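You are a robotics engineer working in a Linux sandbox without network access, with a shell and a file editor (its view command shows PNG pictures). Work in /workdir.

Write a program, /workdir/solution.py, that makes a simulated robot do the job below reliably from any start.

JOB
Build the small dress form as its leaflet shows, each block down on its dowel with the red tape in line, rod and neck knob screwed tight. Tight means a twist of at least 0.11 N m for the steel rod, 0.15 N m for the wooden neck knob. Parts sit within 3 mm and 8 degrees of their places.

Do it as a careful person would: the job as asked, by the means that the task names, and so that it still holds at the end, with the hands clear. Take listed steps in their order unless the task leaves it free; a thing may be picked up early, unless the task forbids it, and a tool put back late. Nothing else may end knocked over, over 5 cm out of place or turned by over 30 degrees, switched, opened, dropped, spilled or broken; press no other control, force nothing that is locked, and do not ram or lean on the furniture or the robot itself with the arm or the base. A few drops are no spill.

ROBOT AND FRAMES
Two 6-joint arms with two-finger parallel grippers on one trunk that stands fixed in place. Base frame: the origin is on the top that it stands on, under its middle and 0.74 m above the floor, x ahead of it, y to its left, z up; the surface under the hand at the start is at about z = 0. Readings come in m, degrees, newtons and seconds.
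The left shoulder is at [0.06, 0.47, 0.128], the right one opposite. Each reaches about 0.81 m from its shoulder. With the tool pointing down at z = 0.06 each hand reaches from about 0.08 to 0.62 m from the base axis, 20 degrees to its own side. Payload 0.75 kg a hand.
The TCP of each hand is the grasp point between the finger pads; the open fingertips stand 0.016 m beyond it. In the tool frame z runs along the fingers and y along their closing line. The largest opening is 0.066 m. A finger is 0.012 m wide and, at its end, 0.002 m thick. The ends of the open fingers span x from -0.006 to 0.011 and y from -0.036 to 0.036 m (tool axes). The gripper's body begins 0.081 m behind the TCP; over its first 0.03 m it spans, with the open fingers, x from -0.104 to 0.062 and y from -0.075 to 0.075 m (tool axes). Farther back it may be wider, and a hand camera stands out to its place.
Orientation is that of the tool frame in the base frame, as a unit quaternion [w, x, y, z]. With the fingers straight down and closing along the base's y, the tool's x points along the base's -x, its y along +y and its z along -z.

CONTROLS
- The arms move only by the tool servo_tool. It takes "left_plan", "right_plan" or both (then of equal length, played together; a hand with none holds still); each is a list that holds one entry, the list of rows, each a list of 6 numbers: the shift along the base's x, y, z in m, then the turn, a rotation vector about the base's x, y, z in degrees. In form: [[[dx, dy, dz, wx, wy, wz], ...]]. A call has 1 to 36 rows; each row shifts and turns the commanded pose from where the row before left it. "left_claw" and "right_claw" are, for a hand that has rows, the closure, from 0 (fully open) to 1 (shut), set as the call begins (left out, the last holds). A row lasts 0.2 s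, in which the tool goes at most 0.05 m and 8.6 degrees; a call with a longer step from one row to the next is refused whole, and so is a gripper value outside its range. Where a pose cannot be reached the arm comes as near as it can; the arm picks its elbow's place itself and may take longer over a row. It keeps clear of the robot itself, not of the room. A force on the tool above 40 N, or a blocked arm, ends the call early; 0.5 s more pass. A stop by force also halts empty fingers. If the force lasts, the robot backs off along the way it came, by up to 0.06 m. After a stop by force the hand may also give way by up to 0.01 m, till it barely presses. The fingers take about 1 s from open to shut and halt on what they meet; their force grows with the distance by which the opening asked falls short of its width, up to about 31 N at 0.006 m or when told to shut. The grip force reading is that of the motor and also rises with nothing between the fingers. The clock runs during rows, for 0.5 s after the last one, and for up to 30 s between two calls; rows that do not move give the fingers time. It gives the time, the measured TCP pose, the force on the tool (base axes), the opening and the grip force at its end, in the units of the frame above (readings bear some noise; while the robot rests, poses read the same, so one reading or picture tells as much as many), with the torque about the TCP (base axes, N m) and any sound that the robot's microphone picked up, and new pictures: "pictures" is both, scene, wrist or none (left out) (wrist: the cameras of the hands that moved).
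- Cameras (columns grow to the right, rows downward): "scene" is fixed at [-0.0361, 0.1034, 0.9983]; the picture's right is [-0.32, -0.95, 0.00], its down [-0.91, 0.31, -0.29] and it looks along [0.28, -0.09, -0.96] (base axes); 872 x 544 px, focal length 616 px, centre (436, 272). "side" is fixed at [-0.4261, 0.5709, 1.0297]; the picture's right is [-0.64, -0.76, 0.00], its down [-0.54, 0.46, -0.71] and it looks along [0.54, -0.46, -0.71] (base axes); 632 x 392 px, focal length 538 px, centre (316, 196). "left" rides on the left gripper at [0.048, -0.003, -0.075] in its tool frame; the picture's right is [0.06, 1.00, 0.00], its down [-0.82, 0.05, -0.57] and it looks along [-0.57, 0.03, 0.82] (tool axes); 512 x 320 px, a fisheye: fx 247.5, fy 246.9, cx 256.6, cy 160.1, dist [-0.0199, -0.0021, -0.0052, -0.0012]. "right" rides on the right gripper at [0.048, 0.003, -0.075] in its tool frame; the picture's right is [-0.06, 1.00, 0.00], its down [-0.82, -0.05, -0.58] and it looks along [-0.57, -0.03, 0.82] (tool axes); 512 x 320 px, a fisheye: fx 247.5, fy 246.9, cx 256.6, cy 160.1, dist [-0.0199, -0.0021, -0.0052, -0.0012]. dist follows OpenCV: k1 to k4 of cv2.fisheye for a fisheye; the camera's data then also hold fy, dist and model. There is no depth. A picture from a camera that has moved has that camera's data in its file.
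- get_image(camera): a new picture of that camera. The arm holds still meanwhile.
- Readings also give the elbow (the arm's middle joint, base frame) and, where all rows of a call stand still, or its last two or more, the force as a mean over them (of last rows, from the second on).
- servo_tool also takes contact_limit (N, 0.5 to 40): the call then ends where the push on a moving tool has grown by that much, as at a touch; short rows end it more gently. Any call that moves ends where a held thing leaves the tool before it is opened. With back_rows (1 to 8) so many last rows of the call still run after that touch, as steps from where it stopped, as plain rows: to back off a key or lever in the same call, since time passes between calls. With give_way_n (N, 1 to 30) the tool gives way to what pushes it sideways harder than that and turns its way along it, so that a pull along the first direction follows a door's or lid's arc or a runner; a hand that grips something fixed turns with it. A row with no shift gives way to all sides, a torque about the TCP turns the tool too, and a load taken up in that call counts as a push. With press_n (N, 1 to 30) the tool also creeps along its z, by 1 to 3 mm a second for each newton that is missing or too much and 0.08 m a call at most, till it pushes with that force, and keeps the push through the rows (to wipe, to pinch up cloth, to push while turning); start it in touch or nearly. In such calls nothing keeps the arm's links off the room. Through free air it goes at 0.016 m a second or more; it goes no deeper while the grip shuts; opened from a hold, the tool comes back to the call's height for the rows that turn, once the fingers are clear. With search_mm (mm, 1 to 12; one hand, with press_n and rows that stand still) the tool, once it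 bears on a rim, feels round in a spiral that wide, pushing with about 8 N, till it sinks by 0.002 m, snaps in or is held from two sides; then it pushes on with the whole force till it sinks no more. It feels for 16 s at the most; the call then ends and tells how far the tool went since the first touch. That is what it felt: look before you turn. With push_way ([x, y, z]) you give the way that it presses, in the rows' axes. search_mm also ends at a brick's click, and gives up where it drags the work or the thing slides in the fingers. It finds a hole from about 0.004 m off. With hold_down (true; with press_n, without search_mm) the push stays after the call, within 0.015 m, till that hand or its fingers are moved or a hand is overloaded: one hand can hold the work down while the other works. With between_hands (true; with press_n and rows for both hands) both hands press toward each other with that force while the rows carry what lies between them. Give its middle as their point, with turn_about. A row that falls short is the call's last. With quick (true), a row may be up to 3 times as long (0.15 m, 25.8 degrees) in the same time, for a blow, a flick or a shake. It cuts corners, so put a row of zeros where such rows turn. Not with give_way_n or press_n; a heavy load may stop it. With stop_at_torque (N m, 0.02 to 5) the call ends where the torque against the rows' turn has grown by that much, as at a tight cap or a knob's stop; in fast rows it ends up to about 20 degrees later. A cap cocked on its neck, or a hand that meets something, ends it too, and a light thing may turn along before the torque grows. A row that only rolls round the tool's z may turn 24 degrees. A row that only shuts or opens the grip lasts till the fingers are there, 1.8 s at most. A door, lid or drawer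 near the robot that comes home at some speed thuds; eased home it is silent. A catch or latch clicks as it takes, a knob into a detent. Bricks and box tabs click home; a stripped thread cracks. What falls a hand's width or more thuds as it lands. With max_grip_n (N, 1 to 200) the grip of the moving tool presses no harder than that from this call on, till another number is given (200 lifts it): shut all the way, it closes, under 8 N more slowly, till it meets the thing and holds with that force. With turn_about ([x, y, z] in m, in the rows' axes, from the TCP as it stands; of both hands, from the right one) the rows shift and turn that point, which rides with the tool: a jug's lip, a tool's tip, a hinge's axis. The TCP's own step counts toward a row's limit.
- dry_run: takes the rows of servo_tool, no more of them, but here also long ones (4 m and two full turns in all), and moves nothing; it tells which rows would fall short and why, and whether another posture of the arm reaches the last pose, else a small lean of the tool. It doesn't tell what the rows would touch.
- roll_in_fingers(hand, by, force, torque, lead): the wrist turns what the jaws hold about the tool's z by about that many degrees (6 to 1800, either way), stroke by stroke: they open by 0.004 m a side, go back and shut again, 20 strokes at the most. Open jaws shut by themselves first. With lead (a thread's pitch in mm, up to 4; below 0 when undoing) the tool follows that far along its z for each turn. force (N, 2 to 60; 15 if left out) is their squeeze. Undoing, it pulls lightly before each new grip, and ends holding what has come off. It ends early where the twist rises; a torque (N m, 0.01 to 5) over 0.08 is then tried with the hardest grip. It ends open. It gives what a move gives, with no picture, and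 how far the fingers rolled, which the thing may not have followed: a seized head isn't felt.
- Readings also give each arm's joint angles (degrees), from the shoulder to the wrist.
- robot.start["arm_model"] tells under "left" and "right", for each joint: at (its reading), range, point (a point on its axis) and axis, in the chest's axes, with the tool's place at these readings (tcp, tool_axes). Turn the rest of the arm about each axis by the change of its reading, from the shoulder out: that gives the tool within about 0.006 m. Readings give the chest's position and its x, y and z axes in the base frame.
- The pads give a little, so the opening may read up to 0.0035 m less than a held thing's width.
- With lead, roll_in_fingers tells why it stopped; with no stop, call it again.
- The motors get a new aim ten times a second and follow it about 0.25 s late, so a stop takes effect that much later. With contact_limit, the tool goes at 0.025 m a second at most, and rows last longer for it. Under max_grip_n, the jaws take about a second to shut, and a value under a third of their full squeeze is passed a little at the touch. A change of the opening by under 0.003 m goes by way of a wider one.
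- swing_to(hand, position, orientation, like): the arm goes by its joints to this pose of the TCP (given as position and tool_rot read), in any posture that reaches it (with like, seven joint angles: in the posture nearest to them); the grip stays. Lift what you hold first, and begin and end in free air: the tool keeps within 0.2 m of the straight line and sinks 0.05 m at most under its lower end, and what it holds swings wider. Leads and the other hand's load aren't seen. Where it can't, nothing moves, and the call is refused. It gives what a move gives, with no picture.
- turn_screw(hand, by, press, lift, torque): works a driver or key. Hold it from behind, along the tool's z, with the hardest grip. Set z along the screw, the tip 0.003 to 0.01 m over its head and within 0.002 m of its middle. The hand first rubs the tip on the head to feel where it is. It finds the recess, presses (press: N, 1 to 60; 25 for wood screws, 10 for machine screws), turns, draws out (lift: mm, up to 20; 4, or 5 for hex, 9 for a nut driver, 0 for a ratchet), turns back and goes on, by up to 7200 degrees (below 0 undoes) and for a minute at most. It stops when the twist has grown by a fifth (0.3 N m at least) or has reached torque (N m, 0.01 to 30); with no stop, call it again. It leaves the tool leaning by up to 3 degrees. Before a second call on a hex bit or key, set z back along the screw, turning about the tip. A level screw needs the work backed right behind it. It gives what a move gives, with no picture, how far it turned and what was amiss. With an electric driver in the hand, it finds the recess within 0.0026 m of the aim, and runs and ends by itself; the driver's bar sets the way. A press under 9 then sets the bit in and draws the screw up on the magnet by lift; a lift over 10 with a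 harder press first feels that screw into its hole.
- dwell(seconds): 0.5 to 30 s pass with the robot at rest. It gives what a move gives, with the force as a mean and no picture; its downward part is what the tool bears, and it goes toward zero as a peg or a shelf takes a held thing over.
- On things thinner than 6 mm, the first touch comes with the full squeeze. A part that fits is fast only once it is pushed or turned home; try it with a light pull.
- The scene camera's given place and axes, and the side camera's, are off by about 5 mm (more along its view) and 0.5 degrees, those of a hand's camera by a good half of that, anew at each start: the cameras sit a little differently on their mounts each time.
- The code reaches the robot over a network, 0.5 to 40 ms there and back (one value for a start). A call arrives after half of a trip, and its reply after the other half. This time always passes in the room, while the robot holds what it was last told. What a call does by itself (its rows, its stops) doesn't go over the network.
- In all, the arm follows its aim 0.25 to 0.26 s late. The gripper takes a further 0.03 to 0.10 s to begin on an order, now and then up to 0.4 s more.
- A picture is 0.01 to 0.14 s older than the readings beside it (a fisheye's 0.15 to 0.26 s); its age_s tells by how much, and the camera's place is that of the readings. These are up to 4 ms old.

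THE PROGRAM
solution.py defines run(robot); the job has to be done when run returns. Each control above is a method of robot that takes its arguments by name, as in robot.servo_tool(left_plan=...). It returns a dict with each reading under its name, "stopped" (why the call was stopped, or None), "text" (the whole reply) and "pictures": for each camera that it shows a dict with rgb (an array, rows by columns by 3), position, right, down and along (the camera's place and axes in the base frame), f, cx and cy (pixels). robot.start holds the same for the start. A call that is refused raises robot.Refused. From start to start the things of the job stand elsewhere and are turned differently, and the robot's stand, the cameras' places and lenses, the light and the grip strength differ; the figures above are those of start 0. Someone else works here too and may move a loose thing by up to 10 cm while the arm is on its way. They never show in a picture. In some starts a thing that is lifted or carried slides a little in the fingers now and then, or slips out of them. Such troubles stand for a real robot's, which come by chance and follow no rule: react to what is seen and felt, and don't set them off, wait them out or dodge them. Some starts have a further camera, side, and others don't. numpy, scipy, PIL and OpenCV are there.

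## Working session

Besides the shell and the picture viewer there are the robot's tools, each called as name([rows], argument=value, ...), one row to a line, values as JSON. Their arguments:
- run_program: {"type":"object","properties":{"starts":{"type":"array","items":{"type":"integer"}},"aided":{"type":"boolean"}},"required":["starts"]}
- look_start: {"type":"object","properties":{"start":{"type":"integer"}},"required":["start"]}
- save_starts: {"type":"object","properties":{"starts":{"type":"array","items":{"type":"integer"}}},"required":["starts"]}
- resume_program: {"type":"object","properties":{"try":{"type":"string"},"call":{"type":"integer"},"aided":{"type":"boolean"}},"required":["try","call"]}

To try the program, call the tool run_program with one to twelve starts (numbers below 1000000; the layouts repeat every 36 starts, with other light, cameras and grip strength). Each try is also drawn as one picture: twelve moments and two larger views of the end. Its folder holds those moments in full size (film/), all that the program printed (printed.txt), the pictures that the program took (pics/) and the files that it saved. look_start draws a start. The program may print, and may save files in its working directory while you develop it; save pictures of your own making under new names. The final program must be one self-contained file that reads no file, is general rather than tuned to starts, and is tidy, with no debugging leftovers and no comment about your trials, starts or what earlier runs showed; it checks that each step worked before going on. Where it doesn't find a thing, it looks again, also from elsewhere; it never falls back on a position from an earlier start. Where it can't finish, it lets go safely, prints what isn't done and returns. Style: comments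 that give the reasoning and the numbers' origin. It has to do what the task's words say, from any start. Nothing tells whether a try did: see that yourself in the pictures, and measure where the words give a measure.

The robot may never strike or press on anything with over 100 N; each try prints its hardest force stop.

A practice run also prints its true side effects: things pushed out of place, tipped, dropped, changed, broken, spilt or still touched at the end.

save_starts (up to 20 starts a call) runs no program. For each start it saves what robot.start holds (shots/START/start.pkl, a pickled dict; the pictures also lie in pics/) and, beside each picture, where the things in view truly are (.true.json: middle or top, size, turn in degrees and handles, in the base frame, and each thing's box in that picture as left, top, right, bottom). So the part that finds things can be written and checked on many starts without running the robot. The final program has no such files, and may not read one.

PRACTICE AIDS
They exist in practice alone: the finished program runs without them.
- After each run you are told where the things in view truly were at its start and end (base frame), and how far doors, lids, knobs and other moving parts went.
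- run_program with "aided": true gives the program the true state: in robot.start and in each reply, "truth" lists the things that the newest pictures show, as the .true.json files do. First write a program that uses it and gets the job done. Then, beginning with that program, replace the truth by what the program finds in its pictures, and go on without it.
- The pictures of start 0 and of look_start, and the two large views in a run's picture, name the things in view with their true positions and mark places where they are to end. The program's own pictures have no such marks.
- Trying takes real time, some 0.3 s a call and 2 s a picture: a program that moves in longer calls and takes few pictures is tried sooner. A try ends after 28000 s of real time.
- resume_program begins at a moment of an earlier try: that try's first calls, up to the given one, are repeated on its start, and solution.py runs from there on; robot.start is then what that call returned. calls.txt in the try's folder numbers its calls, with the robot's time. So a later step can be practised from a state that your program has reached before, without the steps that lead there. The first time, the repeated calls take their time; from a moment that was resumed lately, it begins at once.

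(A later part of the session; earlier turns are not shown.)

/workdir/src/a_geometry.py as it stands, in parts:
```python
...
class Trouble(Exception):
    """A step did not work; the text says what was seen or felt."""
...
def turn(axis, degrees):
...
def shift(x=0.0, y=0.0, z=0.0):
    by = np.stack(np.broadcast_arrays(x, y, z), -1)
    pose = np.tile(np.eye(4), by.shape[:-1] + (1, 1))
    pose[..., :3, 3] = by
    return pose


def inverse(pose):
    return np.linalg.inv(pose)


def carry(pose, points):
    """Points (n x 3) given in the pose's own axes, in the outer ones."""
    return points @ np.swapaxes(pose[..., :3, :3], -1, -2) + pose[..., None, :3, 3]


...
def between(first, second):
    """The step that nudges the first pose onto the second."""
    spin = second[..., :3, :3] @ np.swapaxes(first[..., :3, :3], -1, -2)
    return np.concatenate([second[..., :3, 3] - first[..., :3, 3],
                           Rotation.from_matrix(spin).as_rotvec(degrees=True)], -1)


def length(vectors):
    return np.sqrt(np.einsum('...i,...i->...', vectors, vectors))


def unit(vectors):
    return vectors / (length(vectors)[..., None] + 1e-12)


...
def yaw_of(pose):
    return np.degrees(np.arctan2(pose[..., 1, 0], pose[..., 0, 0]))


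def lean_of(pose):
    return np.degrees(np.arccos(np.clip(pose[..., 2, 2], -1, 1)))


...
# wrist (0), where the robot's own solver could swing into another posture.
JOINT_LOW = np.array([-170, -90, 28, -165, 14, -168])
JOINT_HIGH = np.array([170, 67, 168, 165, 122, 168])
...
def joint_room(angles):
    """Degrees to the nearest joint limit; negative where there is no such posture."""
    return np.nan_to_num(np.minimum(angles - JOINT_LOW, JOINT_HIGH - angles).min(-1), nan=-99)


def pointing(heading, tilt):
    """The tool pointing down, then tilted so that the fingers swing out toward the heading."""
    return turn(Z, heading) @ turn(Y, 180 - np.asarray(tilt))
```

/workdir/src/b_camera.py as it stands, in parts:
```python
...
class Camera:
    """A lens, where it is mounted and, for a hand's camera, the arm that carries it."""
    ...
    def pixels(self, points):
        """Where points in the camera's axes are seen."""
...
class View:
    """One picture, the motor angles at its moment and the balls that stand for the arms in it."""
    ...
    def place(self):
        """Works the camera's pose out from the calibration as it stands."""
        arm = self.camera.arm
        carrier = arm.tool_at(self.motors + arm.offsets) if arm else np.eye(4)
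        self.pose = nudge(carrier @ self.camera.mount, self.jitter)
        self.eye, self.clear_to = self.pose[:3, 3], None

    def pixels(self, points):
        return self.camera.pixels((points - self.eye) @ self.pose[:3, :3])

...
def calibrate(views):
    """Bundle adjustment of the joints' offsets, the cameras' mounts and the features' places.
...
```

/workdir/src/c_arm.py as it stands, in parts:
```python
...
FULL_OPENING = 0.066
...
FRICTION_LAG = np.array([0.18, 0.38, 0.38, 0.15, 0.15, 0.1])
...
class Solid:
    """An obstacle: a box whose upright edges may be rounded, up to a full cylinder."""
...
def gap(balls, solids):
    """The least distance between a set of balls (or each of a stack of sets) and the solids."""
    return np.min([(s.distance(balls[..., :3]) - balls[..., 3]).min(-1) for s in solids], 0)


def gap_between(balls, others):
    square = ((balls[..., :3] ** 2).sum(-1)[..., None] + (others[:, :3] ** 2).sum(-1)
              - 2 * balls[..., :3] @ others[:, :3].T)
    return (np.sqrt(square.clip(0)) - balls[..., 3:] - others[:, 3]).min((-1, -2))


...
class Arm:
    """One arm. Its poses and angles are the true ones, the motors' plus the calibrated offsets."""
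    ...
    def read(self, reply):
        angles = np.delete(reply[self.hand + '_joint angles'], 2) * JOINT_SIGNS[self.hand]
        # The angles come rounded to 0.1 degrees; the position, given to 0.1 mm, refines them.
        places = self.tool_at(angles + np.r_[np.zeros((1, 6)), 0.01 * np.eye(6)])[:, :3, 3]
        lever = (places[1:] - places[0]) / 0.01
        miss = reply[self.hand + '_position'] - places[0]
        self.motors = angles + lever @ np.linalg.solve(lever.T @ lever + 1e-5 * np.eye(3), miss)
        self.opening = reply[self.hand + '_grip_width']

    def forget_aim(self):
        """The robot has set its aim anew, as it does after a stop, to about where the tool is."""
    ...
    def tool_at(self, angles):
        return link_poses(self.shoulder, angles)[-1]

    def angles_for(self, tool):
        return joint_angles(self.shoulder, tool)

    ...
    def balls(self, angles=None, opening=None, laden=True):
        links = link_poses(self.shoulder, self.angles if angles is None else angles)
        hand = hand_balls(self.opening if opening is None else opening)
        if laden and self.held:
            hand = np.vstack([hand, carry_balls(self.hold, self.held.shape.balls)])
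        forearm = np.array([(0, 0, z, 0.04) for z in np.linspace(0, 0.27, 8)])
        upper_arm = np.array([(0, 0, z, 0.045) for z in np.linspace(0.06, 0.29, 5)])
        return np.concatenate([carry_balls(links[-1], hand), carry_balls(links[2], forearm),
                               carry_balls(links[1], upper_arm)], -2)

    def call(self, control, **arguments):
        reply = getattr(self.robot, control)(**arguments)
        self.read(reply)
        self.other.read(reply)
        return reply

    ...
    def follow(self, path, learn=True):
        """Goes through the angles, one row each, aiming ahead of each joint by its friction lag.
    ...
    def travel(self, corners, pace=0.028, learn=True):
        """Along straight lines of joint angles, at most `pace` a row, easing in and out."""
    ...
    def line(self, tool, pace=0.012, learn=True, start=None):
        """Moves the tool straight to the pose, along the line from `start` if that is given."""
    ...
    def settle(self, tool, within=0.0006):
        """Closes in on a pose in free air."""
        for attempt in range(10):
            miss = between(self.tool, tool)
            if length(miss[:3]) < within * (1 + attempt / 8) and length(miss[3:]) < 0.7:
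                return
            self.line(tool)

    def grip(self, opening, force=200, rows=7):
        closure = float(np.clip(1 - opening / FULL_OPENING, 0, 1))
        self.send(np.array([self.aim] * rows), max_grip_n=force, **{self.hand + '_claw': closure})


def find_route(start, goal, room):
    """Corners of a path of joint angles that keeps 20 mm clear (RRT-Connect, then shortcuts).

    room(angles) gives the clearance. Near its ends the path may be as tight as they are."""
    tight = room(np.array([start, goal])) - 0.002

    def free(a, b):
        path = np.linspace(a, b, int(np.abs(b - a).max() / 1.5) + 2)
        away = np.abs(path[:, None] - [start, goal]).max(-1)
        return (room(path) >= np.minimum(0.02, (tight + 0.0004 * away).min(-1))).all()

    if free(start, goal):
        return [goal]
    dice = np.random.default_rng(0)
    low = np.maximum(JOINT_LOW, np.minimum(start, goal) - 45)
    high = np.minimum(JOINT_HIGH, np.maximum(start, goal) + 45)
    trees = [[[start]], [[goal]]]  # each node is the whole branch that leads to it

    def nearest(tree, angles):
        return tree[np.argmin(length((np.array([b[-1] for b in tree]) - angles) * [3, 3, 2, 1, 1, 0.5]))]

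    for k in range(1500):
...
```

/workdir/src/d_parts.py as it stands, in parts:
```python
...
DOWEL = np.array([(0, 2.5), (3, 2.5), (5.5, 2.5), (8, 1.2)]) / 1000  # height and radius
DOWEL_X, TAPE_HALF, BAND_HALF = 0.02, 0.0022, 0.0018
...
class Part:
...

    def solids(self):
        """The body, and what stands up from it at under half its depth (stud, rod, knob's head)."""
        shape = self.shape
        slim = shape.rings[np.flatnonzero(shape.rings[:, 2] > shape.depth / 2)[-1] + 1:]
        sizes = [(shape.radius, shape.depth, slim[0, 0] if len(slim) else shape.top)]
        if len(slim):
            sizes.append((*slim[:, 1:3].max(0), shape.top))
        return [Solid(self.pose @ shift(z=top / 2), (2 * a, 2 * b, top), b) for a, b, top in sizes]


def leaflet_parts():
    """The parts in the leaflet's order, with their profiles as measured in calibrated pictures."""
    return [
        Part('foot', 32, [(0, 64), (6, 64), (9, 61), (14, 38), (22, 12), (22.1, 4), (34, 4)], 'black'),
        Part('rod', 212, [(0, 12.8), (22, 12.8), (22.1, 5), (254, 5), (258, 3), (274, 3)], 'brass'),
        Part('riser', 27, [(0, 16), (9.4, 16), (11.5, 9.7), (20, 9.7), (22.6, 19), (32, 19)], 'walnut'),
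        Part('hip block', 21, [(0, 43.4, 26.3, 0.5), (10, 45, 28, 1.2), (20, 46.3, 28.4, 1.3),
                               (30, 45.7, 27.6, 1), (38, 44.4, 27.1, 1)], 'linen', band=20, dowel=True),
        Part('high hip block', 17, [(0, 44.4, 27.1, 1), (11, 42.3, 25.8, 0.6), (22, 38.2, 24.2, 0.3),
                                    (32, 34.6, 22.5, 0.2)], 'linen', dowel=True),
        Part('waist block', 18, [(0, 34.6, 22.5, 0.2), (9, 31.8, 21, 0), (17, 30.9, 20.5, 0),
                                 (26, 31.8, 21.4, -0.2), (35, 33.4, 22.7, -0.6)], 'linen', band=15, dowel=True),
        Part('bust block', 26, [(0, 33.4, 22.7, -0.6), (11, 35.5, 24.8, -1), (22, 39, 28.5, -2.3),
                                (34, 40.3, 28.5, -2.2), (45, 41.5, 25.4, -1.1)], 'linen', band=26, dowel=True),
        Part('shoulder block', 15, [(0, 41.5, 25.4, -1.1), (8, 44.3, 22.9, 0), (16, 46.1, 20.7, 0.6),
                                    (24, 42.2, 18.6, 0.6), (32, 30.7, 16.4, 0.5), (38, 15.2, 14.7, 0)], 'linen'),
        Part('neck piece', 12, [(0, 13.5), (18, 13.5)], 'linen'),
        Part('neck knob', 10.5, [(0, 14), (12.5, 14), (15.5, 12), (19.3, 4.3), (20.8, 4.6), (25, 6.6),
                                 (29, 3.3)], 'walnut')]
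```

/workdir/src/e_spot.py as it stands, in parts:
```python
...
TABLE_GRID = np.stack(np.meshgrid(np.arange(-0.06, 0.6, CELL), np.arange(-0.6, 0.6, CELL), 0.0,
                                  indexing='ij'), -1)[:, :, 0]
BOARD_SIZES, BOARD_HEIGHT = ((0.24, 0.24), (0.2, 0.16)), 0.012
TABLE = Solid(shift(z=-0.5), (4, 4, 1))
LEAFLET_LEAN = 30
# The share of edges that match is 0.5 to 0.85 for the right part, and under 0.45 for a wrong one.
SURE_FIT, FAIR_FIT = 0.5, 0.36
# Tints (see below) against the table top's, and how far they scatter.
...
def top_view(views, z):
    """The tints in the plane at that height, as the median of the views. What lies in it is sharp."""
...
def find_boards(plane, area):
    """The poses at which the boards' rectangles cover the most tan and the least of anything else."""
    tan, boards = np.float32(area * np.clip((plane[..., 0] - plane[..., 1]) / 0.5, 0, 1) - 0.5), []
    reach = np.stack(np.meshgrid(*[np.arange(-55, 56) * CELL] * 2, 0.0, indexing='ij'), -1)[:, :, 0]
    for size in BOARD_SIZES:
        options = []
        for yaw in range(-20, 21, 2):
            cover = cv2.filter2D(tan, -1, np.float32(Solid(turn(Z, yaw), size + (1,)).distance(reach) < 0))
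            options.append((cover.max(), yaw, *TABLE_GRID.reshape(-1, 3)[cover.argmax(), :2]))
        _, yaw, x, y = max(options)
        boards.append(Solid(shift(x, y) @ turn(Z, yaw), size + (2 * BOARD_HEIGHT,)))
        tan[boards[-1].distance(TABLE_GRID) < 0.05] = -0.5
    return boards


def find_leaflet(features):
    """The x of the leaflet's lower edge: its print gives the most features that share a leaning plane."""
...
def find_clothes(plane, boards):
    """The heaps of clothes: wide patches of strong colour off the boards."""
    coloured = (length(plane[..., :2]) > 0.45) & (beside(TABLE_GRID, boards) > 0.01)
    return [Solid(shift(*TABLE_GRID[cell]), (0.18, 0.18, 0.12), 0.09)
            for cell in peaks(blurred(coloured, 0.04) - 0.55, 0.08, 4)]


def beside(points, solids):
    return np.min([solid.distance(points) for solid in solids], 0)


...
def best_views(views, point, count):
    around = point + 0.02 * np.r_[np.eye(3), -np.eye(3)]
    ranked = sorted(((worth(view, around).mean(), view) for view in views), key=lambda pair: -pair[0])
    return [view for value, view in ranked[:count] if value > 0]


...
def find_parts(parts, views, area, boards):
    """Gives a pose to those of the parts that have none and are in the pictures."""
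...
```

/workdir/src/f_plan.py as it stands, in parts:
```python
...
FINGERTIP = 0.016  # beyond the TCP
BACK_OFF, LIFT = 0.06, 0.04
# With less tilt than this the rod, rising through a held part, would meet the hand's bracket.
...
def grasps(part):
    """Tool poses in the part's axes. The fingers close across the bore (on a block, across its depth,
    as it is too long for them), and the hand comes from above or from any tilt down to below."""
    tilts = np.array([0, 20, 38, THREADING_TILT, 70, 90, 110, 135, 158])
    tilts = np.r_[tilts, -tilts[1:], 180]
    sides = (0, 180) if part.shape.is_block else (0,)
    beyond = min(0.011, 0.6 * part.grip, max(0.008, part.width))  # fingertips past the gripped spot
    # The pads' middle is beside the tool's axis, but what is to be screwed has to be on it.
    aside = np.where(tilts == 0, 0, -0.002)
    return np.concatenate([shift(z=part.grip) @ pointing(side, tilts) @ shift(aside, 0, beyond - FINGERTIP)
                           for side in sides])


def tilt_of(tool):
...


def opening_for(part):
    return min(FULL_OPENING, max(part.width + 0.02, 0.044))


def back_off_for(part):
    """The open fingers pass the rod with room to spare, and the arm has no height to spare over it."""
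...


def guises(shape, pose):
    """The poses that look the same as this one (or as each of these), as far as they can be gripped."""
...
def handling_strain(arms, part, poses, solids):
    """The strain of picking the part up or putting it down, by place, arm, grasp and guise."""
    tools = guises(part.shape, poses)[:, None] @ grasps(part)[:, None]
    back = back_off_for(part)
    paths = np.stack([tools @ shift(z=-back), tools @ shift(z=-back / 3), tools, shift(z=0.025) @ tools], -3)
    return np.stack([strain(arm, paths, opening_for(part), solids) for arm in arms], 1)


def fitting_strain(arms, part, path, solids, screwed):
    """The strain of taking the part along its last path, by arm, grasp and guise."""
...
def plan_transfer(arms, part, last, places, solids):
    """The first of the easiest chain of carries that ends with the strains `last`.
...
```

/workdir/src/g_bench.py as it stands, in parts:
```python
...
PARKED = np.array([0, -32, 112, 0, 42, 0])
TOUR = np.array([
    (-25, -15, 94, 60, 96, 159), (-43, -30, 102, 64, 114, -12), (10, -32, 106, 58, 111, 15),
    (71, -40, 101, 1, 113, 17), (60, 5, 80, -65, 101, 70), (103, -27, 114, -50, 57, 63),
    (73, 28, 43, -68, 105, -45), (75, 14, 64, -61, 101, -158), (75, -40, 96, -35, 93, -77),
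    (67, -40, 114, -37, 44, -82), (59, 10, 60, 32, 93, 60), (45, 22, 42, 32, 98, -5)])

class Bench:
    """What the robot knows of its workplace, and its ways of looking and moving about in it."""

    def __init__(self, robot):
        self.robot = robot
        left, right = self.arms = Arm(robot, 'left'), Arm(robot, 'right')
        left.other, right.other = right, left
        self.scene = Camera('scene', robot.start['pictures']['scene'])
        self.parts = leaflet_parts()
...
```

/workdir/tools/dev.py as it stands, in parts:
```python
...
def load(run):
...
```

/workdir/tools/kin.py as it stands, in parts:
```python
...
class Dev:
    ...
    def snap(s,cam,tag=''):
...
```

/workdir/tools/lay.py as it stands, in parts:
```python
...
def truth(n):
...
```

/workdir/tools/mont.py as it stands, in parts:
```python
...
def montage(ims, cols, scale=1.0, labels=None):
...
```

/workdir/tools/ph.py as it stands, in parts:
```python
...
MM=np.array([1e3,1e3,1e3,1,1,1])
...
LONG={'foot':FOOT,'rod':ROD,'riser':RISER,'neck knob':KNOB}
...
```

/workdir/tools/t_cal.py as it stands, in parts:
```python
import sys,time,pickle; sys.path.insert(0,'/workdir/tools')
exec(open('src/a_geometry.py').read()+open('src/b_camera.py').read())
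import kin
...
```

```bash
cd /workdir && python - <<'E'
p='src/e_spot.py';s=open(p).read()
s=s.replace("TABLE = Solid(shift(z=-0.5), (4, 4, 1))\n","SINK = 0.002  # table and boards are modelled this much lower, so that the fingertips may come close\nTABLE = Solid(shift(z=-0.5 - SINK), (4, 4, 1))\n").replace("Solid(shift(x, y) @ turn(Z, yaw), size + (2","Solid(shift(x, y, -SINK) @ turn(Z, yaw), size + (2")
open(p,'w').write(s)
p='src/c_arm.py';s=open(p).read()
s=s.replace("np.linspace(0.06, 0.29, 5)","np.linspace(0.15, 0.29, 4)")
s=s.replace("""    def grip(self, opening, force=200, rows=7):
        closure = float(np.clip(1 - opening / FULL_OPENING, 0, 1))
        self.send(np.array([self.aim] * rows), max_grip_n=force, **{self.hand + '_claw': closure})
""","""    def relax(self):
        \"\"\"Stops pushing on whatever holds the hand back.\"\"\"
        self.follow(self.angles[None], learn=False)

    def roll(self, to, pace=22, **options):
        \"\"\"Turns the last joint alone, to that angle; clockwise, seen from the wrist, if it grows.\"\"\"
        by = to - self.angles[5]
        self.send(self.aim @ turn(Z, np.linspace(0, by, int(abs(by) / pace) + 2)[1:]), **options)

    def grip(self, opening):
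        closure = float(np.clip(1 - opening / FULL_OPENING, 0, 1))
        self.send(np.array([self.aim] * 5), **{self.hand + '_claw': closure})
""")
s=s.replace("""        self.opening = reply[self.hand + '_grip_width']
""","""        self.opening = reply[self.hand + '_grip_width']
        self.twist = reply[self.hand + '_moment'][Z]
""")
s=s.replace('''def find_route(start, goal, room):
    """Corners of a path of joint angles that keeps 20 mm clear (RRT-Connect, then shortcuts).
''','''def find_route(start, goal, detours, room):
    """Corners of a path of joint angles that keeps 20 mm clear: straight, or by the first free one
    of the detours, or else as RRT-Connect finds it.
''')
s=s.replace("""    if free(start, goal):
        return [goal]
""","""    for detour in [[]] + detours:
        corners = [start, *detour, goal]
        if all(free(a, b) for a, b in zip(corners, corners[1:])):
            return corners[1:]
""")
open(p,'w').write(s)
p='src/g_bench.py';s=open(p).read()
s=s[:s.index("class Bench:")]+'''def level(pose):
    return shift(*pose[:3, 3]) @ turn(Z, yaw_of(pose))


class Bench:
    """What the robot knows of its workplace, and its ways of looking, moving and carrying in it."""

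    def __init__(self, robot):
        self.robot = robot
        left, right = self.arms = Arm(robot, 'left'), Arm(robot, 'right')
        left.other, right.other = right, left
        self.scene = Camera('scene', robot.start['pictures']['scene'])
        self.parts = leaflet_parts()
        self.boards, self.fixtures, self.area = [], [], None
        self.dice = np.random.default_rng(0)

    # Looking

    def look(self, *cameras):
        """The pause is for the pictures' age, up to 0.26 s."""
        self.arms[0].call('dwell', seconds=0.5)
        balls = np.vstack([arm.balls(laden=False) for arm in self.arms])
        return [View(camera, self.robot.get_image(camera=camera.name)['pictures'][camera.name]['rgb'], balls)
                for camera in cameras]

    def tour(self, swing=0):
        """Pictures of the whole table; with a swing (degrees at the waist), from other places."""
        for arm in self.arms:
            self.park(arm)
        views = self.look(self.scene)
        for arm in self.arms:
            for angles in (TOUR + (swing, 0, 0, 0, 0, 0)) * JOINT_SIGNS[arm.hand]:
                if not self.fixtures or self.room(arm, angles) > 0.02:
                    self.go(arm, angles)
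                    views += self.look(arm.camera)
            self.park(arm)
        return views

    def get_bearings(self):
        """Lifts the fingers straight up, since the rod may stand anywhere, and looks all round."""
        for arm in sorted(self.arms, key=lambda arm: -abs(arm.tool[Y, 3])):
            waist = arm.angles[0]
            arm.travel([arm.angles_for(shift(*arm.tool[:2, 3], 0.355) @ pointing(waist, 40) @ turn(Z, waist))])
            self.park(arm)
        views = self.tour()
        leaflet = find_leaflet(calibrate(views))
        # The trunk and the arms' bases; then the leaflet, the wall it leans on and the shelf above.
        fixtures = [Solid(shift(x, y), (2 * radius, 2 * radius, 2 * height), radius)
                    for (x, y, _), sizes in [((0, 0, 0), ((0.055, 0.09), (0.03, 1)))]
                    + [(arm.shoulder, ((0.11, 0.03), (0.065, 0.17))) for arm in self.arms]
                    for radius, height in sizes]
        fixtures += [Solid(shift(leaflet) @ turn(Y, LEAFLET_LEAN) @ shift(0.1), (0.2, 2, 0.612)),
                     Solid(shift(leaflet + 0.4), (0.4, 2, 2)), Solid(shift(leaflet + 0.11, 0, 0.68), (0.4, 2, 0.2))]
        self.area = (TABLE_GRID[..., X] < leaflet) & (beside(TABLE_GRID, fixtures) > 0.005)
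        plane = top_view(views, BOARD_HEIGHT)
        self.boards = find_boards(plane, self.area)
        self.fixtures = fixtures + find_clothes(plane, self.boards)
        self.survey(views)

    def survey(self, views):
        """Checks that the known parts are still where they were, and finds the others."""
        for part in self.known():
            self.refit(part, best_views(views, part.middle, 9))
        find_parts(self.parts, views, self.area, self.boards)
        for part in self.known():
            self.refit(part, best_views(views, part.middle, 9))

    def known(self, *left_out):
        return [part for part in self.parts if part.pose is not None and part not in left_out]

    def refit(self, part, views, doubt=(0.003, 0.003, 0.002)):
        """Refines a resting part's pose; where the pictures do not show it there, it counts as lost."""
        shape, others = part.shape, self.known(part)
        spin = 4 * shape.is_block
        # On a board's edge one side of it would be up by the board's height; with less it stands flat.
        flat = np.radians(lean_of(part.pose)) * 2 * shape.radius < 0.65 * BOARD_HEIGHT
        for lean in (0, 8) if flat else (8,):
            pose, score = fit(shape, part.pose if lean else level(part.pose), views, (*doubt, lean, lean, lean or spin), others)
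            print('      refit', part.name, round(score, 2), between(part.pose, pose) * MM)  #DEV
            if score > POOR_FIT:
                part.pose = pose
                return
        part.pose = None

    def review(self, part, views, **options):
        self.refit(part, views, **options)
        if part.pose is None:
            raise Trouble(f'the {part.name} is not where it was expected')

    def watch(self, arm, point):
        """Brings the arm's camera to see the point from low down, near, and from a new side."""
        heading, tilt, distance = (grid.ravel() for grid in np.meshgrid(
            np.arange(0, 360, 12), (0, 15, 30, 42), (0.17, 0.21, 0.26, 0.33)))
        mount = arm.camera.mount
        tools = shift(*point) @ pointing(heading, tilt) @ shift(*-(mount[:3, 3] + distance[:, None] * mount[:3, Z]).T)
        able = joint_room(arm.angles_for(tools)) > 3
        angles, sights = arm.angles_for(tools[able]), (tools[able] @ mount)[:, :3, 3] - point
        beams = np.pad(point + np.linspace(0.06 * unit(sights), sights, 8, axis=1), ((0, 0), (0, 0), (0, 1)))
        clear = np.minimum(gap(beams, self.solids()), gap_between(beams, arm.other.balls()))
        fresh = np.abs(np.cross(unit(sights), unit((arm.tool @ mount)[:3, 3] - point))[:, Z])
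        merit = 60 * clear.clip(None, 0.02) - 4 * distance[able] + tilt[able] / 100 + 0.5 * fresh
        merit[self.room(arm, angles) < 0.022] = -np.inf
        if merit.max(initial=-np.inf) == -np.inf:
            raise Trouble(f'the {arm.hand} hand has no room to look from')
        self.go(arm, angles[merit.argmax()])

    def inspect(self, arm, point):
        """Two close pictures from different sides."""
        self.park(arm.other)
        views = []
        for _ in range(2):
            self.watch(arm, point)
            views += self.look(arm.camera)
        return views

    def measure_hold(self, arm, views, base=None):
        """Finds how the held part sits in the fingers.

        Each picture is first shifted so that the base part is right in it. What error is left in
        the calibration then drops out of the offset between the two parts."""
        part = arm.held
        part.pose = arm.tool @ arm.hold
        usable = [] if base else views
        for view in views if base else ():
            pose, score = fit(base.shape, base.pose, [view], [0.002] * 3 + [0] * 3, self.known(base))
            print('      register', view.camera.name, round(score, 2), between(base.pose, pose)[:3] * 1e3)  #DEV
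            if score > POOR_FIT:
                view.jitter[:3] -= pose[:3, 3] - base.pose[:3, 3]
                view.place()
                usable.append(view)
        expected, part.pose = part.pose, None
        if not usable:
            base.pose = None
            raise Trouble(f'the {base.name} is not where it was expected')
        # A part that has slid has mostly swung about the line between the pads.
        swings = arm.tool @ turn(Y, [0, -15, 15, -35, 35]) @ arm.hold
        fits = [fit(part.shape, pose, usable, [0.003] * 3 + [4] * 3, self.known(), 5) for pose in swings]
        pose, score = max(fits, key=lambda found: found[1] - 0.003 * length(between(expected, found[0])[3:]))
        print('      hold', part.name, np.round([f[1] for f in fits], 2).tolist(), between(expected, pose) * MM)  #DEV
        self.snap(part, pose, views, base)  #DEV
        if score < POOR_FIT:
            raise Trouble(f'the {part.name} does not sit in the fingers as it should')
        arm.hold = inverse(arm.tool) @ pose

    # Moving

    def solids(self, *left_out):
        return [TABLE] + self.boards + self.obstacles(*left_out)

    def obstacles(self, *left_out):
        return self.fixtures + [solid for part in self.known(*left_out) for solid in part.solids()]

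    def room(self, arm, angles):
        balls = arm.balls(angles)
        return np.minimum(gap(balls, self.solids()), gap_between(balls, arm.other.balls()) - 0.01)

    def go(self, arm, angles):
        """To these joint angles; where the straight way is not free, by preference over the top."""
        if not self.fixtures:
            return arm.travel([angles])
        ends = arm.tool_at(np.array([arm.angles, angles]))
        lifts = np.maximum(ends[:, Z, 3].min() + np.arange(0.03, 0.36, 0.04)[:, None] - ends[:, Z, 3], 0.02)
        detours = [raised[joint_room(raised) > 0] for raised in arm.angles_for(shift(z=lifts) @ ends)]
        arm.travel(find_route(arm.angles, angles, detours, lambda path: self.room(arm, path)))

    def park(self, arm):
        if np.abs(arm.angles - PARKED).max() > 10:
            self.go(arm, PARKED)

    def move(self, arm, tool):
        angles = arm.angles_for(tool)
        if joint_room(angles) < -3:
            raise Trouble(f'the {arm.hand} arm cannot reach there')
        self.park(arm.other)
        self.go(arm, angles)

    # Carrying

    def places(self, part):
        """Up to 20 roomy spots, well spread, where the part would stand flat on the table or a board."""
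        spots = TABLE_GRID[::6, ::6][self.area[::6, ::6]]
        spots = spots[(spots[:, X] > 0.08) & (np.abs(spots[:, Y]) < 0.36)]
        rim = (part.shape.radius + 0.015) * turn(Z, np.arange(0, 360, 20))[:, :3, X]
        on_board = (beside(spots[:, None] + rim, self.boards) < 0).mean(1)
        spots[:, Z] = BOARD_HEIGHT * on_board
        spare = beside(spots + (0, 0, 0.005), self.obstacles(part)) - part.shape.radius
        chosen = []
        for k in np.argsort(-spare.clip(None, 0.07) + self.dice.uniform(0, 0.02, len(spots))):
            if on_board[k] in (0, 1) and spare[k] > 0.015 and all(length(spots[k] - c) > 0.065 for c in chosen):
                chosen.append(spots[k])
        return shift(*np.reshape(chosen[:20], (-1, 3)).T)

    def pick(self, arm, part, grasp):
        """Looks at the part once more from just before it, in case it was moved, and grips it."""
        back = back_off_for(part)
        arm.grip(opening_for(part))
        self.move(arm, part.pose @ grasp @ shift(z=-back))
        self.review(part, self.look(arm.camera, self.scene))
        tool = part.pose @ grasp
        if back:
            arm.line(tool @ shift(z=-0.6 * back))
        arm.line(tool, start=tool @ shift(z=-0.6 * back))
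        arm.settle(tool, within=0.001)
        arm.grip(0)
        arm.held, arm.hold, part.pose = part, inverse(arm.tool) @ part.pose, None
        print('    gripped', part.name, arm.opening, part.width, between(arm.tool, tool) * MM)  #DEV
        self.check_grip(arm)

    def check_grip(self, arm):
        """The opening reads up to 3.5 mm low, and the pads may bear on a wider place than planned."""
        if not -0.005 < arm.opening - arm.held.width < 0.011:
            raise Trouble(f'the fingers are {arm.opening * 1000:.0f} mm apart, so they do not hold the {arm.held.name}')

    def steer(self, arm, pose, **options):
        """Takes the held part straight to the pose, touching or not; returns how far above it ends."""
        arm.line(pose @ inverse(arm.hold), learn=False, **options)
        self.check_grip(arm)
        print('      steer', between(pose, arm.tool @ arm.hold) * MM, self.robot.last[arm.hand + '_contact_force'], arm.twist)  #DEV
        return (arm.tool @ arm.hold)[Z, 3] - pose[Z, 3]

    def let_go(self, arm):
        """Opens the fingers and draws them back, as far as the arm can."""
        part = arm.held
        arm.relax()
        part.pose, arm.held = arm.tool @ arm.hold, None
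        arm.grip(opening_for(part))
        tools = arm.tool @ shift(z=-back_off_for(part) * np.linspace(0.1, 1, 10))
        able = np.cumprod(joint_room(arm.angles_for(tools)) > 0).sum()
        if able:
            arm.line(tools[able - 1])

    def put_down(self, arm, pose):
        part, planned = arm.held, arm.hold
        self.move(arm, shift(z=LIFT) @ pose @ inverse(arm.hold))
        self.check_grip(arm)
        self.measure_hold(arm, self.look(arm.camera, self.scene))
        if not gap(arm.balls(arm.angles_for(pose @ inverse(arm.hold)), laden=False), self.solids()) > 0:
            arm.hold = planned
        arm.settle(shift(z=0.01) @ pose @ inverse(arm.hold), within=0.002)
        self.steer(arm, shift(z=-0.003) @ pose, pace=0.005)
        self.let_go(arm)
        part.pose = shift(*part.pose[:2, 3] - pose[:2, 3]) @ pose
        self.review(part, self.look(arm.camera, self.scene), doubt=(0.005, 0.005, 0.002))

    def fetch(self, part, path, screwed=False):
        """Gets the part into a hand that can take it along the path, if need be by putting it down
        and gripping it anew. Returns the arm and the path, turned as suits that arm if it is round."""
        for _ in range(5):
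            solids = self.solids(part)
            last = fitting_strain(self.arms, part, path, solids, screwed)
            arm, grasp, part.pose, stop, guise = plan_transfer(self.arms, part, last, self.places(part), solids)
            print('  fetch', part.name, arm.hand, tilt_of(grasp).round(), part.pose[:3, 3] * 1e3, None if stop is None else (stop[:3, 3] * 1e3, lean_of(stop).round()))  #DEV
            self.pick(arm, part, grasp)
            arm.line(shift(z=LIFT) @ arm.tool)
            self.check_grip(arm)
            if stop is None:
                return arm, guises(part.shape, path)[:, guise]
            self.put_down(arm, stop)
        raise Trouble(f'the {part.name} could not be brought into a grasp that suits')
'''
open(p,'w').write(s)
p='src/e_spot.py';s=open(p).read()
s=s.replace("""# The share of edges that match is 0.5 to 0.85 for the right part, and under 0.45 for a wrong one.
SURE_FIT, FAIR_FIT = 0.5, 0.36""","""# The share of edges that match is mostly 0.5 to 0.85 for the right part, under 0.45 for a wrong
# one, and under 0.25 where there is none.
SURE_FIT, POOR_FIT = 0.5, 0.33""").replace("FAIR_FIT","POOR_FIT")
open(p,'w').write(s)
p='src/f_plan.py';s=open(p).read()
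s=s.replace("BACK_OFF, LIFT = 0.06, 0.04","BACK_OFF, LIFT = 0.06, 0.025").replace("shift(z=0.025) @ tools","shift(z=LIFT) @ tools")
open(p,'w').write(s)
E
cat > src/h_build.py <<'E'


# ----------------------------------------------------------------------------------- the job

class Build(Bench):
    """The leaflet's steps. Each can be begun again from wherever a failed attempt has left things."""

    def __init__(self, robot):
        super().__init__(robot)
        self.foot, self.rod, *self.stack, self.knob = self.parts
        # The rod's socket sits on the foot's hub, 22 mm up, and is 22 mm high; the rest is stacked.
        heights = np.cumsum([0.022, 0.022] + [part.shape.height for part in self.stack])
        self.seat_heights = dict(zip(self.parts[1:], heights))
        self.rod_top = heights[0] + self.rod.shape.height

    def seat(self, part, yaw=0):
        return shift(*self.foot.pose[:3, 3]) @ shift(z=self.seat_heights[part]) @ turn(Z, yaw)

    def way_down(self, part, yaw=0):
        """From 10 mm over the stud or the rod's tip down to the part's seat."""
        top = self.foot.shape.height if part is self.rod else self.rod_top
        return shift(z=np.linspace(top + 0.01 - self.seat_heights[part], 0, 7)) @ self.seat(part, yaw)

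    def on_axis(self, pose):
        return length(pose[:2, 3] - self.foot.pose[:2, 3]) < 0.008 and lean_of(pose) < 25

    def place_foot(self):
        """The knob has to be turned from straight above, which the arms can only do near their own
        side. The foot is too heavy to lift, so where it stands too far out it is slid by its stud."""
        foot = self.foot
        for _ in range(4):
            here = foot.pose[:3, 3]
            sites = here + np.array([(0, 0, 0)] + list(itertools.product(*[np.arange(-0.2, 0.201, 0.008)] * 2, [0])))
            ways = np.linspace(here, sites, 12, axis=1)
            spare = beside(ways + (0, 0, 0.004), self.boards + self.obstacles(foot)) - foot.shape.radius
            free = (spare.min(1) > min(spare[0, 0] - 0.002, 0.005)) & (length(sites) > min(length(here) - 1e-4, 0.16))
            reach = np.array([length((sites - arm.shoulder)[:, :2]) for arm in self.arms])
            rod_side = np.argmin([length(self.rod.pose[:3, 3] - arm.shoulder) for arm in self.arms])
            # The wrist gets 0.455 m out over the knob, and 0.49 m over the rod.
            cost = (length(sites - here) + 6 * (reach.min(0) - 0.425).clip(0) + 2 * (reach[rod_side] - 0.465).clip(0, 0.04)
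                    + 2 * (0.015 - spare[:, -1]).clip(0) + 2 * (0.19 - length(sites)).clip(0))
            best = np.where(free, cost, np.inf).argmin()
            print('  foot', here * 1e3, sites[best] * 1e3, reach[:, best] * 1e3, cost[[0, best]] * 1e3, spare[best].min().round(3))  #DEV
            if reach[:, 0].min() < 0.448 and cost[0] < cost[best] + 0.06:
                return
            if reach[:, best].min() > 0.448:
                raise Trouble('there is no room to slide the foot into reach')
            strains = fitting_strain(self.arms, foot, shift(*ways[best].T), self.solids(foot), screwed=True)
            arm, grasp, guise = self.easiest(foot, strains)
            foot.pose = guises(foot.shape, shift(*here))[guise]
            self.pick(arm, foot, grasp)
            self.steer(arm, shift(*(sites[best] - here)) @ arm.tool @ arm.hold, pace=0.006)
            self.let_go(arm)
            self.review(foot, self.look(arm.camera, self.scene), doubt=(0.004, 0.004, 0.001))
        raise Trouble('the foot does not slide into reach')

    def easiest(self, part, strains):
        if np.isinf(strains.min()):
            raise Trouble(f'no hand can get at the {part.name}')
        arm, grasp, guise = np.unravel_index(strains.argmin(), strains.shape)
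        return self.arms[arm], grasps(part)[grasp], guise

    def facing(self):
        """The first block may face any way; takes the way that saves the most changes of grasp."""
        yaws, total = np.arange(0, 360, 10), 0
        blocks = [part for part in self.known() if part.shape.is_block]
        for k, block in enumerate(blocks):
            solids = self.solids(*blocks[:k + 1])
            here = handling_strain(self.arms, block, block.pose[None], solids)[0]
            last = np.array([fitting_strain(self.arms, block, self.way_down(block, yaw), solids, False) for yaw in yaws])
            total += np.minimum((here + 2 * last).min((1, 2, 3)), 1 + 2 * last.min((1, 2, 3)))
        return yaws[total.argmin()]
E
cat > tools/t_plan.py <<'E'
import os; os.environ['OMP_NUM_THREADS']=os.environ['OPENBLAS_NUM_THREADS']='1'
from ph import *
import ph,io,contextlib
from lay import truth
s0=pickle.load(open('/workdir/shots/0/start.pkl','rb'))
class RB: start=last=s0
def send(s,aims,**o):
    s.aim=aims[-1];s.motors=s.angles_for(s.aim);s.rows=getattr(s,'rows',0)+len(aims)
    if s.hand+'_claw' in o: s.opening=(1-o[s.hand+'_claw'])*.066
Arm.send=send;ph.FRICTION_LAG=0*FRICTION_LAG
class Sim(Build):
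    def look(s,*c): return []
    def refit(s,*a,**k): pass
    def measure_hold(s,*a,**k): pass
    def check_grip(s,arm): arm.opening=arm.held.width
    def survey(s,v): pass
    def pick(s,arm,part,g): s.log+=arm.hand[0].upper();Build.pick(s,arm,part,g)
def make(n,seed=0):
    T=truth(n);B=Sim(RB);B.log='';rg=np.random.default_rng(seed)
    ph.calibrate=lambda v:0;ph.find_leaflet=lambda f:T['dress form leaflet']['centre'][0]-.1;ph.top_view=lambda *a:0
    lf=np.array(T['dress form leaflet']['centre'])
    T.setdefault('block board',dict(centre=lf+[-.235,.25,0],yaw=-90,size=[.24,.24]));T.setdefault('stem board',dict(centre=lf+[-.231,-.219,0],yaw=-90,size=[.16,.2]))
    ph.find_boards=lambda *a:[Solid(shift(*T[k]['centre'][:2],-SINK)@turn(Z,T[k]['yaw']),T[k]['size'][:2]+[.024]) for k in('block board','stem board')]
    ph.find_clothes=lambda *a:[Solid(shift(*(lf[:2]+d)),(.18,.18,.12),.09) for d in([.0,.36],[.03,-.35],[-.15,.62])]
    B.get_bearings()
    for p in B.parts:
        t=T.get(LONG.get(p.name,p.name))
        if t is None: B.log+=f'({p.name}?)';continue
        tl=t['tilt'];c=[shift(*t['centre'])@turn(Z,d)@turn(X,tl)@turn(Z,t['yaw']-d)@shift(z=-p.shape.top/2) for d in rg.uniform(0,360,60)]
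        p.pose=max(c,key=lambda q:round(beside(carry(q,p.shape.edges[:,0]),B.boards+[TABLE]).min(),3))
    return B
if __name__=='__main__':
  for n in map(int,sys.argv[1:]):
    t0=time.time()
    with contextlib.redirect_stdout(io.StringIO()) as f:
      B=make(n%36,n);yaw=None
      for p in B.known():
        B.log+=' '
        try:
            if p is B.foot: a=p.pose[:3,3];B.place_foot();B.log+=f'{length(a-p.pose[:3,3])*1e3:.0f}';continue
            if p.shape.is_block and yaw is None: yaw=B.facing()
            arm,path=B.fetch(p,B.way_down(p,yaw or 0),p in(B.rod,B.knob))
            B.move(arm,path[0]@inverse(arm.hold))
            if p in(B.rod,B.knob): B.watch(arm.other,path[0][:3,3]);B.park(arm.other)
            B.steer(arm,path[-1]);B.let_go(arm)
        except Trouble as e:
            B.log+=f'[{p.name}: {e}]'
            if p is B.foot: break
            p.pose=B.seat(p,yaw or 0)
            for a in B.arms: a.held=None;a.motors=PARKED*1.
    print(n,B.log,f'{time.time()-t0:.0f}s',sum(a.rows for a in B.arms),flush=True)
E
timeout 200 python tools/t_plan.py 0 2
```

```text
0  R61 R R LL LL [waist block: no hand can get hold of the waist block where it is] L [shoulder block: no hand can get hold of the shoulder block where it is] R R 15s 1555
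2  0 RL R LL LR [waist block: no hand can get hold of the waist block where it is] L [shoulder block: no hand can get hold of the shoulder block where it is] R RL 20s 1688
```

```bash
cd /workdir && python - <<'E'
p='src/d_parts.py';s=open(p).read()
a=s.index("    def solids(self):");b=s.index("def leaflet_parts")
s=s[:a]+'''    def solids(self):
        """The body, and the slim thing that stands up from it: stud, rod, knob's head or dowel."""
        shape = self.shape
        slim = shape.rings[np.flatnonzero(shape.rings[:, 2] > shape.depth / 2)[-1] + 1:]
        if shape.top > shape.height:
            slim = np.array([(shape.height, DOWEL_X + DOWEL[0, 1], DOWEL[0, 1])])
        sizes = [(shape.radius, shape.depth, slim[0, 0] if len(slim) else shape.height)]
        if len(slim):
            sizes.append((*slim[:, 1:3].max(0), shape.top))
        return [Solid(self.pose @ shift(z=top / 2), (2 * a, 2 * b, top), b) for a, b, top in sizes]


'''+s[b:]
open(p,'w').write(s)
E
(timeout 560 python tools/t_plan.py $(seq 0 2 35) > v/s1.txt 2>&1 &) ; timeout 560 python tools/t_plan.py $(seq 1 2 35); sleep 12; cat v/s1.txt
```

```text
1  R108 R R L LL L L L R R 14s 1737
3  R91 RL R LL LL L L L R RL[neck knob: there is no free path for the arm] 37s 1950
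5  R51 R R LL LL LL L LL R R 16s 2018
7  R34 R R LL LL LL L LR R R 18s 2002
9  0 R R LL L LL L L R R 14s 1735
11  L57 R L L LL L LL L R R 17s 1773
13  0 R R RR LR RR R LR R R 24s 2009
15  0 R R RR [high hip block: no hand can get hold of the high hip block where it is] R LR LR R R 22s 1762
0  R61 R R LL LR L L L R R 15s 1800
2  0 RL R LL LR LR L L R RL 23s 2081
4  0 RL R LL LL L LL L R RL 28s 2166
6  L29 R R L LL L L LL R R 18s 1886
8  0 R R L LL L LL L R R 13s 1718
10  R91 R R LR L LL L R RR R 20s 1970
12  R64 R R LL LL LL L L R [neck knob: no hand can get hold of the neck knob where it is] 14s 1805
14  R36 R R LR LL L L L R R 18s 1940
16  L69 RL R LL L LL L L L L 20s 1885Traceback (most recent call last):
  File "/workdir/tools/t_plan.py", line 36, in <module>
    B=make(n%36,n);yaw=None
  File "/workdir/tools/t_plan.py", line 21, in make
    lf=np.array(T['dress form leaflet']['centre'])
                ~^^^^^^^^^^^^^^^^^^^^^^
KeyError: 'dress form leaflet'
```

```bash
cd /workdir && ls shots/17/pics shots/18/pics shots/19/pics | tr '\n' ' '; python - <<'E'
import sys; sys.path.insert(0,'tools')
from lay import truth
full=list(truth(0))[:13]
for n in range(17,36):
    T=truth(n);print(n,[k for k in full if k not in T],end='; ')
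E
sleep 100; cat v/s1.txt | tail -n +10
```

```text
shots/17/pics: 000_left.json 000_left.png 000_left.true.json 000_right.json 000_right.png 000_right.true.json 000_scene.json 000_scene.png 000_scene.true.json 000_side.json 000_side.png 000_side.true.json  shots/18/pics: 000_left.json 000_left.png 000_left.true.json 000_right.json 000_right.png 000_right.true.json 000_scene.json 000_scene.png 000_scene.true.json 000_side.json 000_side.png 000_side.true.json  shots/19/pics: 000_left.json 000_left.png 000_left.true.json 000_right.json 000_right.png 000_right.true.json 000_scene.json 000_scene.png 000_scene.true.json 000_side.json 000_side.png 000_side.true.json 17 ['dress form leaflet', 'block board']; 18 []; 19 []; 20 []; 21 ['stem board']; 22 []; 23 []; 24 []; 25 []; 26 []; 27 []; 28 []; 29 []; 30 []; 31 []; 32 []; 33 []; 34 []; 35 []; 18  L16 R R L L L LR L R R 11s 1693
20  L54 RL R LL LL LL L L R RL 22s 2215
22  R74 R R L LR R L L R R 11s 1774
24  R87 R R L LL LL LL L R R[neck knob: there is no free path for the arm] 18s 1777
26  R122 R R LL L RR LL LL L RR 26s 2146
```

```bash
cd /workdir && timeout 560 python tools/t_plan.py $(seq 19 2 35); cat v/s1.txt | tail -n +15; cat > tools/t_x.py <<'E'
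from t_plan import *
for n,k in((15,4),(12,9)):
    B=make(n,n);p=B.parts[k];print(n,p.name,p.pose[:3,3]*1e3,lean_of(p.pose),yaw_of(p.pose),[(q.name,(q.pose[:3,3]-p.pose[:3,3])*1e3) for q in B.known(p) if length(q.middle-p.middle)<.13],inverse(B.fixtures[7].into)[0,3]-.4)
    S=B.solids(*B.parts[1:k+1]);print([i for i in range(len(S)) if np.isfinite(handling_strain(B.arms,p,p.pose[None],S[:i]+S[i+1:]).min())])
E
python tools/t_x.py
```

```text
19  0 R R R L L L LL RR R 21s 1772
21  L36 RL R L LR L [bust block: no hand can get hold of the bust block where it is] LL L RL 32s 2017
23  R64 R R LL LL L L L R R 23s 1886
25  0 R R R L LL LL LL RR R 25s 1852
27  R165 R R LL L LL L L R R 23s 1847
29  R18 R R R LL L L LR R RRR 27s 2016
31  R89 R R LL LL L L LL R [neck knob: no hand can get hold of the neck knob where it is] 18s 1774
33  R211 RL L L L LL L L R RL 29s 2036
35  R66 R R LR LR LL L L R [neck knob: no hand can get hold of the neck knob where it is] 21s 1814
28  R102 RL R LL LL L L LL [neck piece: no hand can get hold of the neck piece where it is] RL[neck knob: there is no free path for the arm] 38s 2050
30  0 RL R LL L LL L [shoulder block: no hand can get hold of the shoulder block where it is] R RL[neck knob: there is no free path for the arm] 42s 1791
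32  R57 R R LL LL LL L L R LR 27s 2057
34  R109 R R R LL LL L LL R R 23s 1860
15 high hip block [296. 308.   0.] 0.0 -175.99999999999994 [('bust block', array([ 77. , -91. ,  12.5]))] 0.42700000000000005
[1]
12 neck knob [ 225.  -328.     0.5] 0.0 -28.99999999999998 [] 0.375
[0, 1, 2, 3, 4, 5, 6, 7, 8, 9, 10, 11, 12, 13, 14, 15, 16]
```

```bash
cd /workdir && python - <<'E'
def sub(p,*prs):
    s=open(p).read()
    for a,b in zip(prs[::2],prs[1::2]):
        assert a in s,a
        s=s.replace(a,b)
    open(p,'w').write(s)
import inspect
open('tools/ed.py','w').write('''def sub(p,*prs):
    p='/workdir/'+p;s=open(p).read()
    for a,b in zip(prs[::2],prs[1::2]):
        assert a in s,a
        s=s.replace(a,b)
    open(p,'w').write(s)
def span(p,a,b,new):
    p='/workdir/'+p;s=open(p).read();i=s.index(a);j=s.index(b,i) if b else len(s)
    open(p,'w').write(s[:i]+new+s[j:])
''')
sub('src/d_parts.py',"'hip block', 21","'hip block', 23","'high hip block', 17","'high hip block', 23","'waist block', 18","'waist block', 23","'shoulder block', 15","'shoulder block', 23")
sub('src/f_plan.py',"min(0.011, 0.6 * part.grip, max(0.008, part.width))","min(0.009, 0.6 * part.grip, part.width)")
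sub('src/a_geometry.py',"[-170, -90, 28,","[-170, -90, 23,")
sub('src/g_bench.py',"""        detours = [raised[joint_room(raised) > 0] for raised in arm.angles_for(shift(z=lifts) @ ends)]
""","""        inward = shift(*-0.07 * unit(ends[:, :2, 3] - arm.shoulder[:2]).T)  # where the arm reaches higher
        raised, drawn_in = arm.angles_for(shift(z=lifts) @ np.array([ends, inward @ ends])[:, None])
        raised = np.where(joint_room(raised)[..., None] > 0, raised, drawn_in)
        detours = [pair[joint_room(pair) > 0] for pair in raised]
""")
sub('src/h_build.py',"0.448","0.446","reach.min(0) - 0.425","reach.min(0) - 0.42")
sub('tools/t_plan.py',"B.log+=f'{length(a-p.pose[:3,3])*1e3:.0f}'","B.log+=f'{length(a-p.pose[:3,3])*1e3:.0f}({min(length((p.pose[:3,3]-x.shoulder)[:2]) for x in B.arms):.3f})'")
E
cat > tools/t_x.py <<'E'
from t_plan import *
for n,k in((21,6),(28,8),(30,7)):
    B=make(n,n);p=B.parts[k];print(n,p.name,p.pose[:3,3]*1e3,lean_of(p.pose),yaw_of(p.pose),[(q.name,(q.pose[:3,3]-p.pose[:3,3])*1e3) for q in B.known(p) if length(q.middle-p.middle)<.13],inverse(B.fixtures[7].into)[0,3]-.4)
    S=B.solids(*B.parts[1:k+1]);print([i for i in range(len(S)) if np.isfinite(handling_strain(B.arms,p,p.pose[None],S[:i]+S[i+1:]).min())])
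E
(timeout 560 python tools/t_plan.py 3 12 15 21 24 > v/s1.txt 2>&1 &) ; timeout 560 python tools/t_plan.py 28 30 31 35; python tools/t_x.py; sleep 12; cat v/s1.txt
```

```text
28  R108(0.421) RL R LL LL L LL L [neck piece: no hand can get hold of the neck piece where it is] RL 34s 2066
30  0(0.437) RL R LL L LL L [shoulder block: no hand can get hold of the shoulder block where it is] R RL[neck knob: there is no free path for the arm] 45s 1800
31  R89(0.437) R R LL LL LL L L R [neck knob: no hand can get hold of the neck knob where it is] 20s 1782
35  R68(0.419) R R RR LR LR L L R [neck knob: no hand can get hold of the neck knob where it is] 20s 1792
21 bust block [125.  347.   12.5] 0.0 38.0 [] 0.375
[5]
28 neck piece [ 169.8 -109.7   14. ] 90.0 -100.68096491477395 [('neck knob', array([110.4, -18. ,  -6.3]))] 0.375
[2]
30 shoulder block [ 41.9 207.8   6.7] 15.999999999999995 -76.9727674150817 [('waist block', array([ 50.1, 111.2,   5.8]))] 0.32499999999999996
[0, 1]
3  R91(0.428) RL R LR LR L L L R RL 31s 2172
12  [foot: there is no room to slide the foot into reach] 0s 509
15  0(0.421) R R RR LR R LR LR R R 31s 2035
21  L41(0.415) RL R L LRL L [bust block: no hand can get hold of the bust block where it is] LL R RL 29s 2059
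24  R87(0.428) R R L LL LL LL L R R[neck knob: there is no free path for the arm] 31s 1750
```

```bash
cd /workdir && cat > tools/t_x.py <<'E'
from t_plan import *
B=make(12,12)
try: B.place_foot()
except Trouble: pass
ims=[]
for n,k in((12,0),(21,6),(28,8),(30,7),(31,9),(35,9)):
    s=pickle.load(open(f'/workdir/shots/{n}/start.pkl','rb'));c=Camera('scene',s['pictures']['scene']);v=View(c,s['pictures']['scene']['rgb'],None)
    B=make(n,n);p=B.parts[k];im=v.rgb[...,::-1].copy();print(n,p.middle*1e3,lean_of(p.pose))
    for r,h in((.11,.0),(.065,.17),(.065,.05)):
        for sy in(-1,1):
            for q in v.pixels(carry(shift(.06,.47*sy,h),r*turn(Z,np.arange(0,360,10))[:,:3,0])): cv2.circle(im,tuple(np.int32(q).tolist()),1,(0,255,255),-1)
    q=v.pixels(p.middle);cv2.circle(im,tuple(np.int32(q).tolist()),2,(255,0,255),-1)
    ims.append(cv2.getRectSubPix(im,(340,260),tuple(q.tolist())))
cv2.imwrite('v/a.png',montage(ims,3,1.35))
E
python tools/t_x.py
```

```text
  foot [249. -33.   0.] [185. -41.   0.] [526.1 446.8] [359.  233.8] 0.011
12 [249. -33.  17.] 0.0
21 [125. 347.  35.] 0.0
28 [ 161. -108.   14.] 90.0
30 [ 47. 209.  25.] 15.999999999999995
31 [ 155. -117.   15.] 0.0
35 [ 413. -193.   14.] 90.0
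```

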